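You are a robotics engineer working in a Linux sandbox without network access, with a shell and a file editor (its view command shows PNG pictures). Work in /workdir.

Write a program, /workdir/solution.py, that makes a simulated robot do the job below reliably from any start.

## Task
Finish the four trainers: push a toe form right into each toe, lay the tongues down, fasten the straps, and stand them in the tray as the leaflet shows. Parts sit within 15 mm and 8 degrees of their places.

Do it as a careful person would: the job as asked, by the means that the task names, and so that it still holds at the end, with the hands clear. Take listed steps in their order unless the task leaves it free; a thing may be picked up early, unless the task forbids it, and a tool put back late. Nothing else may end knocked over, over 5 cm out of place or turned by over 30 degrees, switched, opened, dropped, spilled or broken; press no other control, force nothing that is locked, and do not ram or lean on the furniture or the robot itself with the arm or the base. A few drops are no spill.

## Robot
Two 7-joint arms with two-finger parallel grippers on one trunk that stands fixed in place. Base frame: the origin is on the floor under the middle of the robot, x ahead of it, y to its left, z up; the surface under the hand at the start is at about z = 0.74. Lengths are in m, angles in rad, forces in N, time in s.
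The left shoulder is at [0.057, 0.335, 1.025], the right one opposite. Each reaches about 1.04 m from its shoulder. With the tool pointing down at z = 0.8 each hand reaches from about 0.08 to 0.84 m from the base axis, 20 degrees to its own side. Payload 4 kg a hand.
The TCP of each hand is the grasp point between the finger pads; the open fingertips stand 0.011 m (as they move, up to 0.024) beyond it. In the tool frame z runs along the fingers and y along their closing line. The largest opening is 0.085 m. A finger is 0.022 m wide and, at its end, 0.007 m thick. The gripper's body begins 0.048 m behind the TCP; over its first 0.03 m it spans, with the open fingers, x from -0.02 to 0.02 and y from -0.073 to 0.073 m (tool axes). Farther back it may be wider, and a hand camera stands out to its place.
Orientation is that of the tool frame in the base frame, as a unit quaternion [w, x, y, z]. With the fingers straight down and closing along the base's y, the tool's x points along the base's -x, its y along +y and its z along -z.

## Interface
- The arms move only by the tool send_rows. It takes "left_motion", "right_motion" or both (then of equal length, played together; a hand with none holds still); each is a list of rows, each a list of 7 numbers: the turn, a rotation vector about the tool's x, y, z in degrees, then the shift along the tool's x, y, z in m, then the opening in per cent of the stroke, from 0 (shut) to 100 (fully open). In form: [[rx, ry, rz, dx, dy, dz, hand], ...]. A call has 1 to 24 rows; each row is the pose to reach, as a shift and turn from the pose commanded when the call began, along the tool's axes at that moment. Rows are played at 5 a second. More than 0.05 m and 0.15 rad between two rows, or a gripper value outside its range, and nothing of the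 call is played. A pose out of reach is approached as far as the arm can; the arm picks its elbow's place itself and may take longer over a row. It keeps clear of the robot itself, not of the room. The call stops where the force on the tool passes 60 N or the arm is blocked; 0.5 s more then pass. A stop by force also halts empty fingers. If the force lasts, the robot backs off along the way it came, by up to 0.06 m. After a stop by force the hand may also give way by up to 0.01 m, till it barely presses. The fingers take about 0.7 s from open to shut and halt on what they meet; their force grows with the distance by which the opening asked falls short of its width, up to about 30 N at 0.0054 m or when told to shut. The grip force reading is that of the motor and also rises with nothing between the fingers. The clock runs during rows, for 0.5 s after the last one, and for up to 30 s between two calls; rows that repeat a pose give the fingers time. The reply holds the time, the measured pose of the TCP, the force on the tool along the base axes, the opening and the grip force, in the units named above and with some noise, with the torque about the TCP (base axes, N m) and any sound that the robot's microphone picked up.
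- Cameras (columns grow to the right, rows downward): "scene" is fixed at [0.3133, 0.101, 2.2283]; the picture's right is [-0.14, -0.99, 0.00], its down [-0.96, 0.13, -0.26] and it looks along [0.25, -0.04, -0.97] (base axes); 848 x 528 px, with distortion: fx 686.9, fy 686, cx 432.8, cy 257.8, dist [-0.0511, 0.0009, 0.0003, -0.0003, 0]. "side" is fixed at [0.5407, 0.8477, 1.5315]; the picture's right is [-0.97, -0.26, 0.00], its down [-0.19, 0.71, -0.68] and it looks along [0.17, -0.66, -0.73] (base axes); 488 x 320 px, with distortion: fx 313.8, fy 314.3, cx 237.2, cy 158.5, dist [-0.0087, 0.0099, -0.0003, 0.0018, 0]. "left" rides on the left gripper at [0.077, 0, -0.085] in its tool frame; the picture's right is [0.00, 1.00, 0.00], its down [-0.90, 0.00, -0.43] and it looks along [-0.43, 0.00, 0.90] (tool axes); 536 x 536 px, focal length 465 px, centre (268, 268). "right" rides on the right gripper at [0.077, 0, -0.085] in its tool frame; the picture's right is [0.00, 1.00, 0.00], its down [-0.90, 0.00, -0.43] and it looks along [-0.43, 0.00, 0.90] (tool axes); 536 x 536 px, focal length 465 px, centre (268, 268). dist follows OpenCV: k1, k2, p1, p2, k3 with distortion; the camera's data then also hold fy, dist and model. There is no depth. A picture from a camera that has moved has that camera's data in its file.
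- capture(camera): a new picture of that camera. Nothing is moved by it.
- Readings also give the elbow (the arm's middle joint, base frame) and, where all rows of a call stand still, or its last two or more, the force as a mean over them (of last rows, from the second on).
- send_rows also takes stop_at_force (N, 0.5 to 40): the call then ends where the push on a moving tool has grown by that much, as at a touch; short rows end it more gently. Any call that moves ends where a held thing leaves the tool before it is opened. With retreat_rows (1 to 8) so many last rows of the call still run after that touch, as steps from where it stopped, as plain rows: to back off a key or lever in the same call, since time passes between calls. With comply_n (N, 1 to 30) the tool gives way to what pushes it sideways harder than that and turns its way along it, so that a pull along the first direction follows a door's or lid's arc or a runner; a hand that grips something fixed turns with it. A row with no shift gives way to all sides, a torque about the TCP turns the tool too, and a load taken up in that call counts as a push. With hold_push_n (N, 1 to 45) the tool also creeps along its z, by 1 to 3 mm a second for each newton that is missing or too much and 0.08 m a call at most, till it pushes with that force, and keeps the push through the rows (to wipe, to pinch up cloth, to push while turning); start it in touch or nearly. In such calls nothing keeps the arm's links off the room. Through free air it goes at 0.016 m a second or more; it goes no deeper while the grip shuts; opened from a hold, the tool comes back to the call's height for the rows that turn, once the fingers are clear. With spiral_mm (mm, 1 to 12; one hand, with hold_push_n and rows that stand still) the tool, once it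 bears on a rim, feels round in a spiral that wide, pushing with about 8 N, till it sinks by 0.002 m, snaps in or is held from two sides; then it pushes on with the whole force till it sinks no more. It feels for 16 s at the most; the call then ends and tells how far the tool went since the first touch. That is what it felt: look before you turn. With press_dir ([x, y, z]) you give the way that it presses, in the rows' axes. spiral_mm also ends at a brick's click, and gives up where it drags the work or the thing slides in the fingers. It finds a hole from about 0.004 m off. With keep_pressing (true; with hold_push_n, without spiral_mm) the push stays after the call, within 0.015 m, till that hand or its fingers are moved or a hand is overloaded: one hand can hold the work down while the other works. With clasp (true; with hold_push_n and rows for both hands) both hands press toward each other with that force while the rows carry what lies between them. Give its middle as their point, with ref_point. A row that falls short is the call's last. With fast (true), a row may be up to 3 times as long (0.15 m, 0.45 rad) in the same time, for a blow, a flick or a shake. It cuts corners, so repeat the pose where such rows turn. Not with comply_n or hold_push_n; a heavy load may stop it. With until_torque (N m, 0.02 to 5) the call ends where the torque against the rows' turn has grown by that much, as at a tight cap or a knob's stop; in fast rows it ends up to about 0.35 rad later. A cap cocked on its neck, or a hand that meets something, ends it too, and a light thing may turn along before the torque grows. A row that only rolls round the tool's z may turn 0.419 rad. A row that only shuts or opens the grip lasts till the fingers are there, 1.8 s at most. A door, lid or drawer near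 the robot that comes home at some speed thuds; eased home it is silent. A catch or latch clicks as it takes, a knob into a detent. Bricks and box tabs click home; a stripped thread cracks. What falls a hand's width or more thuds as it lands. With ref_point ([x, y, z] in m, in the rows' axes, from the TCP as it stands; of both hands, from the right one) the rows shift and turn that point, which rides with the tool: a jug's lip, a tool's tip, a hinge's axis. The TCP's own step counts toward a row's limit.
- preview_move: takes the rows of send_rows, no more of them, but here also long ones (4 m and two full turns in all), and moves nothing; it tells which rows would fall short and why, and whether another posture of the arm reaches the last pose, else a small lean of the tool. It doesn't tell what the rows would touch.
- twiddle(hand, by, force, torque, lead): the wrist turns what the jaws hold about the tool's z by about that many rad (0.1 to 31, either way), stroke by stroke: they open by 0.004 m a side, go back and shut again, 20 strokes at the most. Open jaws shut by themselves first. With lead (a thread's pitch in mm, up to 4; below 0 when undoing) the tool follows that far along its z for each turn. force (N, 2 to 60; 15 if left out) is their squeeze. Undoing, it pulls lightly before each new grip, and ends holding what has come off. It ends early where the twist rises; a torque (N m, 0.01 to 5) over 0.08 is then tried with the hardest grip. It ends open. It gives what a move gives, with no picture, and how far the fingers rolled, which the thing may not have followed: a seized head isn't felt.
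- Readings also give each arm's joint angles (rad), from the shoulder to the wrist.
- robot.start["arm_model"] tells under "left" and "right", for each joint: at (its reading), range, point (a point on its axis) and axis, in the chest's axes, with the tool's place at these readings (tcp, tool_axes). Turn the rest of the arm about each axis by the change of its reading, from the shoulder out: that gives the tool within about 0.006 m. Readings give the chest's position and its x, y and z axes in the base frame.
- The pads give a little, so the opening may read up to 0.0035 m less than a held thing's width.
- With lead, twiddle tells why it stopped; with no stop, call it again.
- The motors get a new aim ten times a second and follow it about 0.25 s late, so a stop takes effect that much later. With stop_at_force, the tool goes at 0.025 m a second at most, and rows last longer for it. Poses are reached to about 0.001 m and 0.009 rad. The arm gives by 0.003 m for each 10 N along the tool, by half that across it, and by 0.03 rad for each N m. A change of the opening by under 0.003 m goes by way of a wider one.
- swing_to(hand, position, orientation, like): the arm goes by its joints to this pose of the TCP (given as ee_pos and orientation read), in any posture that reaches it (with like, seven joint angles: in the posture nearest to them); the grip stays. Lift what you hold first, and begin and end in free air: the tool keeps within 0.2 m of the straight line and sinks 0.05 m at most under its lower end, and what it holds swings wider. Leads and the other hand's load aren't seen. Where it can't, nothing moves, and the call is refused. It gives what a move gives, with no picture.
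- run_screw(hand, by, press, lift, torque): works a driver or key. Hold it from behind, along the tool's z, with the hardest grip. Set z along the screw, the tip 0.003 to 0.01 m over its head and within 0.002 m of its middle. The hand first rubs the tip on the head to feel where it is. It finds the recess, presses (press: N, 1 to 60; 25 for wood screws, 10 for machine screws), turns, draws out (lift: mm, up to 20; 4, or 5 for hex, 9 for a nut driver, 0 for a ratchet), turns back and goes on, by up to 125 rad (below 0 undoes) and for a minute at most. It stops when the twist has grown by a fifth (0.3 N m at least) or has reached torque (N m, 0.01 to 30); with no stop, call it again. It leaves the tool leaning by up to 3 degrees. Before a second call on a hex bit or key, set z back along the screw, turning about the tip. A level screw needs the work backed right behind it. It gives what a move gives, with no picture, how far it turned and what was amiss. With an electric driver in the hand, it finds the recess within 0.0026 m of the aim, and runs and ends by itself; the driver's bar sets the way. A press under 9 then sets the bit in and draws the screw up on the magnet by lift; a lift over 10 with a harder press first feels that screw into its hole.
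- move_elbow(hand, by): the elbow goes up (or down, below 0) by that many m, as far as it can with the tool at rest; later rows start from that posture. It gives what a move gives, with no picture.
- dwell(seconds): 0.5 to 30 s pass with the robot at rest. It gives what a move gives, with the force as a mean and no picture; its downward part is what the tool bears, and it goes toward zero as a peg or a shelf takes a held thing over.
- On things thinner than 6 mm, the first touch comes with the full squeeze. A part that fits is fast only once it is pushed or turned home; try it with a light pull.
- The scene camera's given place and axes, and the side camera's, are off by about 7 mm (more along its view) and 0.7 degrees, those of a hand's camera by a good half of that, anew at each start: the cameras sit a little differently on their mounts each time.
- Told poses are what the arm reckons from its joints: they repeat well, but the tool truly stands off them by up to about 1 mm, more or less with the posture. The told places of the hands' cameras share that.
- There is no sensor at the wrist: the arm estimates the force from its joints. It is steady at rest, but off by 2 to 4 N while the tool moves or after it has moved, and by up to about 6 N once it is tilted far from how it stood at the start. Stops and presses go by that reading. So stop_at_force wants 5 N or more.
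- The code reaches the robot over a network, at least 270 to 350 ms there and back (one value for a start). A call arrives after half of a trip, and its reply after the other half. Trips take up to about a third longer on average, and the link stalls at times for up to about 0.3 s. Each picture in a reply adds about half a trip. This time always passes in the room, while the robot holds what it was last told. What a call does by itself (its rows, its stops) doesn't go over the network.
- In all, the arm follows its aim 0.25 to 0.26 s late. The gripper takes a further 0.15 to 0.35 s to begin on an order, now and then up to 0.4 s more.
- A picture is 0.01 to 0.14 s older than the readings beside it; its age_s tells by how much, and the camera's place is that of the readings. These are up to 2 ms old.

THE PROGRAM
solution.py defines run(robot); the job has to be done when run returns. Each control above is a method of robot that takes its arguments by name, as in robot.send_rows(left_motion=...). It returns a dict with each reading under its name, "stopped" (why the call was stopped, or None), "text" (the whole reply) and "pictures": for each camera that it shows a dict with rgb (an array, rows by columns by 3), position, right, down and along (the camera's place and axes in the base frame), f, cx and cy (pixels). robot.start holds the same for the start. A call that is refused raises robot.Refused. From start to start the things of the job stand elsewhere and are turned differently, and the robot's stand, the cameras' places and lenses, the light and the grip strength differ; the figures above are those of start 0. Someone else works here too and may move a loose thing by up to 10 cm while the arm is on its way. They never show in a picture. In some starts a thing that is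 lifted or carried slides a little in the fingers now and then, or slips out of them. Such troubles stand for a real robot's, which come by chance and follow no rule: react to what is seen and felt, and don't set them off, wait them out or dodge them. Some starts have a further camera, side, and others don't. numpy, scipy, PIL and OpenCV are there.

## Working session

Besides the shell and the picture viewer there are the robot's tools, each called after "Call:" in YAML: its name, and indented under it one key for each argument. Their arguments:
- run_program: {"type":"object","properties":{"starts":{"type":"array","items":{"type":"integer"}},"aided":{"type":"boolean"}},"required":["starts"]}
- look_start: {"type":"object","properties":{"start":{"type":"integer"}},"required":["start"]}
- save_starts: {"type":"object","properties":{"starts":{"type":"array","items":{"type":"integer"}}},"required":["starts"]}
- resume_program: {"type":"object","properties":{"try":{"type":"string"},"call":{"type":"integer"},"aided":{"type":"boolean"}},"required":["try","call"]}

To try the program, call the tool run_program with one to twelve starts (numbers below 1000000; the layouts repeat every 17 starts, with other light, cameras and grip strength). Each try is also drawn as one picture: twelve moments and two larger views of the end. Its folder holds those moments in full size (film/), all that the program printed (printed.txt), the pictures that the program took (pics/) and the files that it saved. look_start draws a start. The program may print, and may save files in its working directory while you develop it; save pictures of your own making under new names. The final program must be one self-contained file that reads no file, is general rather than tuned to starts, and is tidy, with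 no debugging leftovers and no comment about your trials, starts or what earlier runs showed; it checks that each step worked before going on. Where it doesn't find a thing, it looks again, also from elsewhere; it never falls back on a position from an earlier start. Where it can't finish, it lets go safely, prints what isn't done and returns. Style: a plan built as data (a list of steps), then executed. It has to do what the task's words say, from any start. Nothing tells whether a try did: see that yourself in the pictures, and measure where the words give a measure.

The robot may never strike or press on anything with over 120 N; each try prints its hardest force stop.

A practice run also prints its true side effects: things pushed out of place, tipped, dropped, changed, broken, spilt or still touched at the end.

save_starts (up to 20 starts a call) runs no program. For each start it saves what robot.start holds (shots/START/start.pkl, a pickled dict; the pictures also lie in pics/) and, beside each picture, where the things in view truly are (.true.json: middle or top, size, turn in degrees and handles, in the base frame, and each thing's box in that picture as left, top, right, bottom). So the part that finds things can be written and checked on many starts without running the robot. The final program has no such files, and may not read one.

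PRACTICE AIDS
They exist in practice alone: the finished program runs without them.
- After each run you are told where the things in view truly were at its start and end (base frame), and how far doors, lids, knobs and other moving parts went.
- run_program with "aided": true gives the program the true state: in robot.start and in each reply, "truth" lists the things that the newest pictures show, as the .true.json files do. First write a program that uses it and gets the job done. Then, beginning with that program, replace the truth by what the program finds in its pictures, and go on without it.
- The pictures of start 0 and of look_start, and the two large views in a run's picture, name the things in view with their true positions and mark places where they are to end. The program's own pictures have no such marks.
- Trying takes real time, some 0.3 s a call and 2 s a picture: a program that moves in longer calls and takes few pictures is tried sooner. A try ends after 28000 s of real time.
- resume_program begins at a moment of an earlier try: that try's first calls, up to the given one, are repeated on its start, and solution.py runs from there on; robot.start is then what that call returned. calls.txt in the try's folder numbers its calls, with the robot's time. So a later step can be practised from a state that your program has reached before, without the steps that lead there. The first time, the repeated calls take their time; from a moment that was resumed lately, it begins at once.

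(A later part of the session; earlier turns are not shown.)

```bash
cd /workdir && wc -l src/*.py && python3 dev/s.py 028 | cut -c1-1500
```

```text
  138 src/1_geometry.py
  150 src/2_shapes.py
  428 src/3_vision.py
  182 src/4_arms.py
  176 src/5_planner.py
  257 src/6_motions.py
   77 src/7_bench.py
  462 src/8_worker.py
   58 src/9_plan.py
 1928 total
== 102 
  #29 I:br P D P LEFT#64 (-5,-2,56 t17 y0)s47/-2 U (16,-3,42 t2 y-4)s34/0 U (51,1,43 t1 y0)s1/1 
  #93 I:bl P t [form did not go into blue left] D 
  #118 I:bl P t [form did not go into blue left] D 
  #145 I:bl P t ~ [form did not go into blue left] D ~ ~ 
  #172 I:bl P t ~ ~ [form did not go into blue left] D ~ ~ 
  #199 I:bl P t ~ ~ [form did not go into blue left] D ~ t ~ 
  #226 I:bl P ~ (-23,-9,38 t152 y-178)sinf/0 H (-22,-9,38 t152 y-178)sinf/0 H (-22,-8,38 t153 y-177)sinf/0 U [blue left moved] = H (-21,-8,38 t153 y-178)sinf/0 H (-22,-8,38 t154 y-179)sinf/0 U [blue left moved] = ND 
  #307 I:gr P D P (-6,-1,56 t17 y0)s47/-2 U (18,-2,42 t2 y-4)s31/1 U (50,0,43 t1 y-1)s2/0 
  #370 I:gl N P D P (-5,1,56 t17 y0)s47/2 U (18,2,42 t2 y3)s31/0 U (51,-1,43 t1 y0)s2/0 T...x3 St...x3 Mgl Mgr Mbr [noway move blue right]...x8 [noway move blue right] [During handling of above exception, another exce] [too many setbacks] 
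  END 613 calls 1467.4 s; cpu 68
== 120 Mbr 
  #40 I:br P (-11,-1,58 t19 y0)s53/-3 U (29,-2,42 t1 y-1)s21/-1 U (51,1,43 t1 y0)s1/0 
  #86 I:bl N...x3 t N P D P (-11,1,58 t19 y-1)s52/0 U (25,2,42 t1 y0)s25/2 U (51,-2,43 t1 y0)s1/-2 
  #199 I:gr P (-13,-2,58 t19 y-1)s54/-3 U (13,-3,42 t2 y-2)s36/-1 U (51,0,43 t1 y-1)s2/0 
  #246 I:gl N N [got no toe form into hand] 
  #288 I:gl [got no toe form into hand] 
  #310 I:gl [got no toe form into hand] 
  #332 I:gl [got no toe form into hand] 
  #354 I:gl [got no toe form into hand] 
  #376 I:gl [got no toe form into hand] 
  #398 I:gl [got no toe form into hand] 
  #420 I:gl [got no toe form into hand] 
  #442 I:gl [got no toe form into hand] 
  #464 I:gl [got no toe form into hand] 
  #486 I:gl [got no toe form into hand] 
  #508 I:gl [got no toe form into hand] ND (51,1,43 t1 y0)s0/1 T...x3 St...x3 Mgr Mbr Mbl Mbr...x12 ND Mbl 
  END 886 calls 1926.9 s; cpu 332
== 121 
  #27 I:br P D P LEFT#56 ~ [left hand was stopped on its way] thud#57 ~ ?f [form unseen] ?gl 
  #97 I:br N t [left hand was stopped on its way] 
  #109 I:br N P D P LEFT#151 ~ [left hand was stopped on its way] thud#152 ~ ?f [form unseen] 
  #189 I:br N P D LEFT#212 ~ [right hand was stopped on its way] ?f 
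  #221 I:br P ~ ~ t ~ [form did not go into blue right] D ~ LEFT#244 ~ 
  #250 I:br P LEFT#261 ~...x5 [left hand nohold] ?f 
  #280 I:br ?f...x3 [lost sight of form] ?f 
  #312 I:br ?f...x3 [lost sight of form] ?f [form unseen] 
  #368 I:br P D P (-13,-1,58 t20 y0)s53/-2 ND 
  #413 I:bl ?f ?f [form unseen] 
  #457 I:bl ?f ?f [form unseen] 
  #501 I:bl ?f...x3 [lost sight of form] ?f [form unseen] [form unseen] [During handling of above exception, another exce] [too many setbacks] 
  END 558 calls 1264.2 s; cpu 146
== 123 
  #27 I:br P LEFT#45 (-6,-7,49 t16 y-4)s55/-9 H (23,-3,42 t2 y-9)s27/2 U (51,3,43 t1 y-6)s1/6 U (50,2,43 t1 y-6)s1/6 S = U (51,3,43 t1 y-5)s1/5 
  #105 I:bl N P D REF:swing_to it found no way there; nothing #128 REF:swing_to it found no way there; nothing #130 t P D P LEFT#171 (-3,2,55 t16 y-1)s44/2 U (14,2,42 t2 y3)s36/1 U (51,0,43 t1 y0)s1/1 
  #201 I:gr N P D P LEFT#248 (-7,-2,56 t18 y0)s49/-2 U (29,-2,42 t1 y-1)s22/-2 U (52,1,43 t1 y1)s2/0 
  #277 I:gl N P D t P (-7,0,57 t18 y-1)s49/0 U (27,1,42 t1 y1)s24/1 U (51,-1,43 t1 y1)s1/-1 T...x3 t T ?gr ?gr St...x3 t St ?gr...x3 Mgl Mgr t Mbr t Mbl ?t [tray unseen]...x3 ?t ?t 
  END 678 calls 1560.8 s; cpu 85
== 124 
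  #27 I:br P LEFT#41 ~ t (-10,-0,83 t70 y1)sUP/0 E t (-7,-0,83 t71 y0)sUP/0 U t (-6,-0,83 t72 y0)sUP/0 E t (-4,-0,83 t73 y0)sUP/0 U t (-2,-2,98 t76 y-3)sUP/0 E (2,-1,79 t93 y-2)sUP/0 U = E (0,0,79 t93 y1)sUP/0 U = E (1,0,79 t93 y1)sUP/0 U = E (0,0,79 t95 y4)sUP/0 ND 
  #173 I:bl N N P D P D P (-5,5,49 t16 y0)s54/10 H (26,4,42 t1 y7)s23/0 U (51,-4,43 t1 y3)s1/-5 
  #275 I:gr N P ~ D ~ P LEFT#320 (-17,3,51 t20 y1)s67/8 H (17,-2,42 t2 y6)s34/-5 U (53,2,43 t1 y3)s-1/0 
  #349 I:gl N P D P D P (-5,1,56 t17 y-1)s47/2 U (21,1,42 t2 y-1)s29/1 U (52,-1,43 t1 y0)s1/-1 T...x3 St...x3 Mgl Mgr Mbl Mgl...x8 
  END 732 calls 1620.3 s; cpu 68
== 125 Mbr 
  #40 I:br N N P D P D P LEFT#116 (-1,-2,54 t15 y0)s43/-3 U (15,-1,42 t2 y2)s35/-3 U (52,1,43 t1 y1)s1/1 
  #145 I:bl N...x4 P D P t ~ [form did not go into blue left] D ~ ~ 
  #236 I:bl P ~ ?bl ?bl [lost sight of blue left] ?bl...x10 ?bl ?bl [lost sight of blue left] ND ?bl 
  #394 I:gr N N P D P LEFT#456 (-8,-2,56 t18 y-1)s50/-2 U (18,-1,42 t2 y-2)s31/-1 U (51,0,43 t1 y0)s2/0 
  #485 I:gl [got no toe form into hand] 
  #509 I:gl N...x3 P D P D P (-11,2,57 t19 y0)s52/2 U (26,2,42 t1 y1)s24/1 U (52,-2,43 t1 y0)s0/-2 T...x3 St...x3 Mgl Mgr Mbr [noway move blue right] Mbr [noway move blue right] [noway move blue right] [During handling of above exception, another exce] [too many setbacks] 
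  END 757 calls 1661.6 s; cpu 101
== 126 
  #29 I:br P LEFT#47 (-10,-2,57 t18 y0)s50/-4 U (14,-3,42 t2 y-2)s36/-1 U (51,1,43 t1 y0)s1/0 
  #76 I:bl N N P D P D P LEFT#151 (-4,1,55 t16 y0)s46/2 U (13,2,42 t2 y4)s38/1 U (51,-1,43 t1 y0)s2/0 
  #181 I:gr P (-11,-1,58 t18 y1)s53/0 U (19,-2,42 t2 y0)s31/-2 U (51,0,43 t1 y0)s2/0 
  #227 I:gl N P D P LEFT#275 (-7,3,57 t13 y4)s52/3 U (14,3,42 t2 y4)s37/1 U (51,-1,43 t1 y0)s1/-1 T...x4 St...x3 ?gl ?gl St t ?gl Mgr Mgr Mgl...x3 t Mgl Mbl Mbl Mbr ?t [tray unseen]...x6 
  END 804 calls 1861.6 s; cpu 107
== 127 
  #27 I:br P D P D P LEFT#79 (-11,-2,57 t18 y-2)s52/-4 U (8,-5,46 t7 y-2)s43/-6 U (8,-4,45 t6 y-2)s42/-5 S (43,-1,43 t0 y-3)s9/1 S (50,1,43 t1 y-2)s1/2 
  #132 I:bl N P D P D P ~ (-13,-3,51 t19 y-1)s62/-8 H (18,2,42 t2 y-3)s32/4 U (49,1,43 t1 y-2)s3/1 
  #223 I:gr P LEFT#241 (-9,-1,57 t18 y0)s51/-2 U (24,-3,42 t2 y2)s27/-3 U (50,0,43 t1 y0)s2/0 
  #270 I:gl N...x4 P D P D P LEFT#369 (-8,1,57 t18 y-1)s51/-1 U (28,3,42 t1 y3)s24/2 U (52,-1,43 t1 y-1)s1/-1 T T t T...x11 ND T T St...x3 Mgl Mgr Mbr...x3 t Mbr...x9 ND Mgr 
  END 873 calls 1973.5 s; cpu 80
```

```bash
cd /workdir && cat src/1_geometry.py src/2_*.py
```

```text
"""Finish four trainers: toe forms in, tongues down, straps fastened, then into the tray.

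The hand cameras find the things by fitting their known shapes to the pictures. Each motion is
chosen from a family of tool poses that is checked for reach and for room, and each step of the
plan is checked by sight before the next one begins.

Poses are 4x4 matrices in metres, angles are in degrees. A thing's own frame has its origin under
its middle, x toward its toe or nose and z up; shapes are given in that frame in millimetres.
"""
import heapq
import itertools
import math
from collections import Counter
from contextlib import suppress
from dataclasses import dataclass, replace
from functools import lru_cache, partial

import cv2
import numpy as np
from scipy.optimize import least_squares
from scipy.spatial import cKDTree
from scipy.spatial.transform import Rotation

HANDS = ("left", "right")
TABLE_Z = 0.74
FULL_GAP = 0.085


class Setback(Exception):
    """Something did not work; the step it belongs to may be tried again."""


# ---------------------------------------------------------------------------------- geometry

def mm(*values):
    return np.array(values, float) / 1000


def turn(axis, degrees):
    c, s = math.cos(math.radians(degrees)), math.sin(math.radians(degrees))
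    i, j = {"x": (1, 2), "y": (2, 0), "z": (0, 1)}[axis]
    matrix = np.eye(3)
    matrix[i, i], matrix[i, j], matrix[j, i], matrix[j, j] = c, -s, s, c
    return matrix


def pose(position=(0, 0, 0), rotation=None):
    matrix = np.eye(4)
    matrix[:3, 3] = position
    if rotation is not None:
        matrix[:3, :3] = rotation
    return matrix


def level(x, y, yaw, z=0.0):
    return pose((x, y, z), turn("z", yaw))


def heading(frame):
    return math.degrees(math.atan2(frame[1, 0], frame[0, 0]))


def wrapped(degrees):
    return (degrees + 180) % 360 - 180


def inverse(frame):
    return pose(-frame[:3, :3].T @ frame[:3, 3], frame[:3, :3].T)


def carry(frame, points):
    return np.asarray(points) @ frame[:3, :3].T + frame[:3, 3]


def shifted(frame, x=0.0, y=0.0, z=0.0):
    return pose((x, y, z)) @ frame


def apart(a, b):
    """Level distance and difference of heading between two poses."""
    return math.dist(a[:2, 3], b[:2, 3]), abs(wrapped(heading(a) - heading(b)))


def aim(yaw=0.0, pitch=0.0, roll=0.0, spin=0.0):
    """Tool rotation: fingers down and camera ahead, then leaning ahead and to the left."""
    lean = turn("z", yaw) @ turn("x", roll) @ turn("y", -pitch)
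    return lean @ turn("z", spin) @ np.diag([1.0, -1.0, -1.0])


def subdivided(start, goals, step, degrees=7.5):
    """Poses after start that lead through the goals in steps no larger than those given."""
    poses = []
    for goal in goals:
        shift = goal[:3, 3] - start[:3, 3]
        twist = Rotation.from_matrix(start[:3, :3].T @ goal[:3, :3]).as_rotvec()
        count = max(1, math.ceil(np.linalg.norm(shift) / step),
                    math.ceil(math.degrees(np.linalg.norm(twist)) / degrees))
        shares = np.arange(1, count + 1)[:, None] / count
        turns = Rotation.from_rotvec(shares * twist).as_matrix()
        poses += [pose(start[:3, 3] + share * shift, start[:3, :3] @ part)
                  for share, part in zip(shares, turns)]
        start = goal
    return poses


def ring(half, z=None):
    """Closed outline in metres from its left half in millimetres."""
    left = np.array([row if z is None else (*row, z) for row in half], float) / 1000
    return np.vstack([left, left[::-1] * (1, -1, 1)])


def resampled(line, count):
    run = np.r_[0, np.cumsum(np.linalg.norm(np.diff(line, axis=0), axis=1))]
    marks = np.linspace(0, run[-1], count)
    return np.column_stack([np.interp(marks, run, column) for column in line.T])


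def skin(*lines, spacing=0.008):
    """Points on the surface that spans the given lines."""
    length = max(np.linalg.norm(np.diff(line, axis=0), axis=1).sum() for line in lines)
    lines = [resampled(line, math.ceil(length / spacing) + 1) for line in lines]
    points = [lines[0]]
    for lower, upper in zip(lines, lines[1:]):
        points += [np.linspace(a, b, math.ceil(math.dist(a, b) / spacing) + 1)[1:]
                   for a, b in zip(lower, upper)]
    return np.vstack(points)


def corners(boxes):
    """Corner points of boxes given as rows (x0, x1, y0, y1, z0, z1)."""
    picks = list(itertools.product((0, 1), (2, 3), (4, 5)))
    return np.asarray(boxes)[:, picks]


def ramp(value, low, high):
    return np.clip((value - low) / (high - low), 0, 1)


# ------------------------------------------------------------------------------------ shapes

SOLE = [(-113, 0), (-110, 15), (-100, 29), (-85, 37), (-65, 38), (-40, 38), (-10, 40), (20, 42),
        (50, 43), (80, 38), (100, 30), (114, 17), (121, 0)]
UPPER = [(-103, 0), (-98, 16), (-80, 28), (-50, 34), (-20, 38), (20, 39), (50, 38), (80, 32),
         (100, 22), (113, 0)]
COLLAR = [(-113, 0, 102), (-109, 11, 101), (-97, 19, 96), (-80, 23, 86), (-60, 28, 81),
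          (-45, 31, 85), (-30, 33, 88), (-10, 33, 81), (10, 30, 73), (24, 17, 69), (30, 0, 68)]
OPENING = [(-104, 0, 102), (-100, 9, 99), (-80, 15, 86), (-60, 19, 81), (-45, 22, 85),
           (-30, 25, 88), (-10, 26, 80), (5, 22, 73), (18, 14, 68), (24, 0, 66)]
INSOLE = [(-100, 0), (-98, 16), (-80, 26), (-50, 27), (-20, 28), (20, 33), (100, 30)]
TOE_MESH = [(68, 0, 57), (66, 11, 56), (58, 20, 56), (50, 26, 54), (70, 25, 51), (90, 19, 49),
            (102, 10, 48), (106, 0, 48)]
TONGUE = [(0, 0, 0), (-8, 22, 3), (-11, 27, 30), (-10, 27, 50), (-7, 16, 66), (-3, 0, 73)]
STRAP_OPEN = [(38, 62), (54, 80), (65, 111), (84, 130), (85, 150), (70, 173)]
STRAP_SHUT = [(39, 62), (34, 80), (20, 92), (0, 96), (-20, 92), (-34, 80), (-40, 60)]
FORM_SECTIONS = [(-57.5, 15.3, 39.2), (-45, 21.1, 38.8), (-30, 25.4, 37.7), (-15, 29.3, 36),
                 (0, 30.1, 33.5), (15, 29.8, 30.4), (30, 27.9, 26.8), (42, 23.3, 22.5),
                 (50, 17.5, 17.5), (55, 10.1, 10.4), (57.5, 5.1, 1.3)]
FORM_ARCHES = [np.array([mm(x, width * math.cos(t), height * abs(math.sin(t)) ** 1.22)
                         for t in np.linspace(0, math.pi, 11)])
               for x, width, height in FORM_SECTIONS]
WAIST = 0.0493  # a form's width where it is gripped
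WAIST_HEIGHT = 0.015  # just under its shoulders, which keep it from sliding out
FORM_TAPER = 0.62  # by how much the width lessens for each unit of height
FORK = 0.038  # the opening that fits round a form's rear without squeezing it
FORM_SPREAD = 40  # mm from its middle at which a form bears on the table, on the whole
TRAY_HALF = mm(131, 212)
TRAY_HEIGHT = 0.024
TRAY_FLOOR = 0.005
BAY_WIDTH = 0.104


def disc(x, z, radius):
    angles = np.linspace(0, 2 * math.pi, 12, endpoint=False)
    return np.array([mm(x + radius * math.cos(t), radius * math.sin(t), z) for t in angles])


def rectangle(half_x, half_y, z):
    return np.array([(-half_x, -half_y, z), (half_x, -half_y, z), (half_x, half_y, z),
                     (-half_x, half_y, z), (-half_x, -half_y, z)])


def tongue_outline(down):
    return carry(pose(mm(31, 0, 68), turn("y", -60 if down else 0)), ring(TONGUE))


def strap_edges(side, shut):
    bends = STRAP_SHUT if shut else STRAP_OPEN
    return [np.array([mm(x, side * y, z) for y, z in bends]) for x in (-8, 14)]


@lru_cache(maxsize=None)
def shoe_surface(side, tongue_down, strapped):
    tongue = tongue_outline(tongue_down)
    half = len(tongue) // 2
    return np.vstack([skin(ring(SOLE, 3), ring(SOLE, 27), ring(UPPER, 45), ring(COLLAR)),
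                      skin(tongue[:half], tongue[[0, half]], tongue[half:][::-1]),
                      skin(*strap_edges(side, strapped))])


@dataclass(eq=False)
class Thing:
    pose: np.ndarray

    def cloud(self):
        return carry(self.pose, self.surface)

    def __str__(self):
        return type(self).__name__.lower()


@dataclass
class Seat:
    """How a form sits in a shoe."""

    shortfall: float = math.inf  # mm by which it is short of the toe
    skew: float = 0.0  # mm by which its sticker lies left of the middle
    standing: bool = False  # still nose down between the collars


@dataclass(eq=False)
class Shoe(Thing):
    colour: str
    side: int  # where the strap is hinged: +1 (its left) on a right shoe, -1 on a left shoe
    seat: Seat = None
    tongue_down: bool = False
    strapped: bool = False

    @property
    def filled(self):
        return bool(self.seat) and self.seat.shortfall < 4.5 and abs(self.seat.skew) < 5.5

    @property
    def surface(self):
        return shoe_surface(self.side, self.tongue_down, self.strapped)

    def __str__(self):
        return f"{self.colour} {'right' if self.side > 0 else 'left'} trainer"


class Form(Thing):
    surface = skin(*FORM_ARCHES)


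class Tray(Thing):
    """Its x runs along the bays, away from the wall that is labelled for the heels."""

    surface = np.vstack(
        [skin(rectangle(*TRAY_HALF, 0.008), rectangle(*TRAY_HALF, TRAY_HEIGHT),
              rectangle(*(TRAY_HALF - 0.004), TRAY_HEIGHT))]
        + [skin(np.array([(x, k * BAY_WIDTH, 0.012) for x in (-TRAY_HALF[0], TRAY_HALF[0])]))
           for k in (-1, 0, 1)])

    def bay(self, number):
        """Middle of a bay's floor, counted from the left as seen from the heel side."""
        return self.pose @ pose((0, (1.5 - number) * BAY_WIDTH, TRAY_FLOOR))

    def holds(self, point):
        return bool(np.all(np.abs(carry(inverse(self.pose), point)[:2]) < TRAY_HALF))


class Leaflet(Thing):
    """A card folded like a tent; its origin is the middle of its front edge."""

    edges = [mm((x, -210, z), (x, 210, z)) for x, z in ((0, 0), (170, 235), (220, 0))]
    surface = skin(*edges, spacing=0.012)


def finger_reach(gap):
    """How far the fingertips stand beyond the TCP; they swing forward as they close."""
    return 0.011 + 0.95 * (math.sqrt(0.05715 ** 2 - (gap / 2 - 0.005) ** 2) - 0.0431)


def hand_boxes(gap):
    """The half y > 0 of the hand as boxes in the tool frame, from the fingertip to the wrist."""
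    h, tip, wide = 500 * gap, 1000 * finger_reach(gap), gap / FULL_GAP
    return mm((-11, 11, h, h + 8, tip - 10, tip),
              (-11, 11, h, h + 14, tip - 40, tip - 10),
              (-14, 14, h, h + 22, tip - 46, tip - 38),
              (-20, 20, h, h + 31, tip - 60, tip - 45),
              (-20, 20, 0, 46 + 27 * wide, tip - 75, tip - 60),
              (-20, 20, 0, 62 + 11 * wide, -95, tip - 75),
              (-38, 38, 0, 42, -165, -65),
              (30, 100, 0, 24, -120, -80),
              (-60, -30, 0, 20, -120, -84),
              (40, 95, 0, 45, -168, -140),
              (-48, 48, 0, 48, -350, -140))
```

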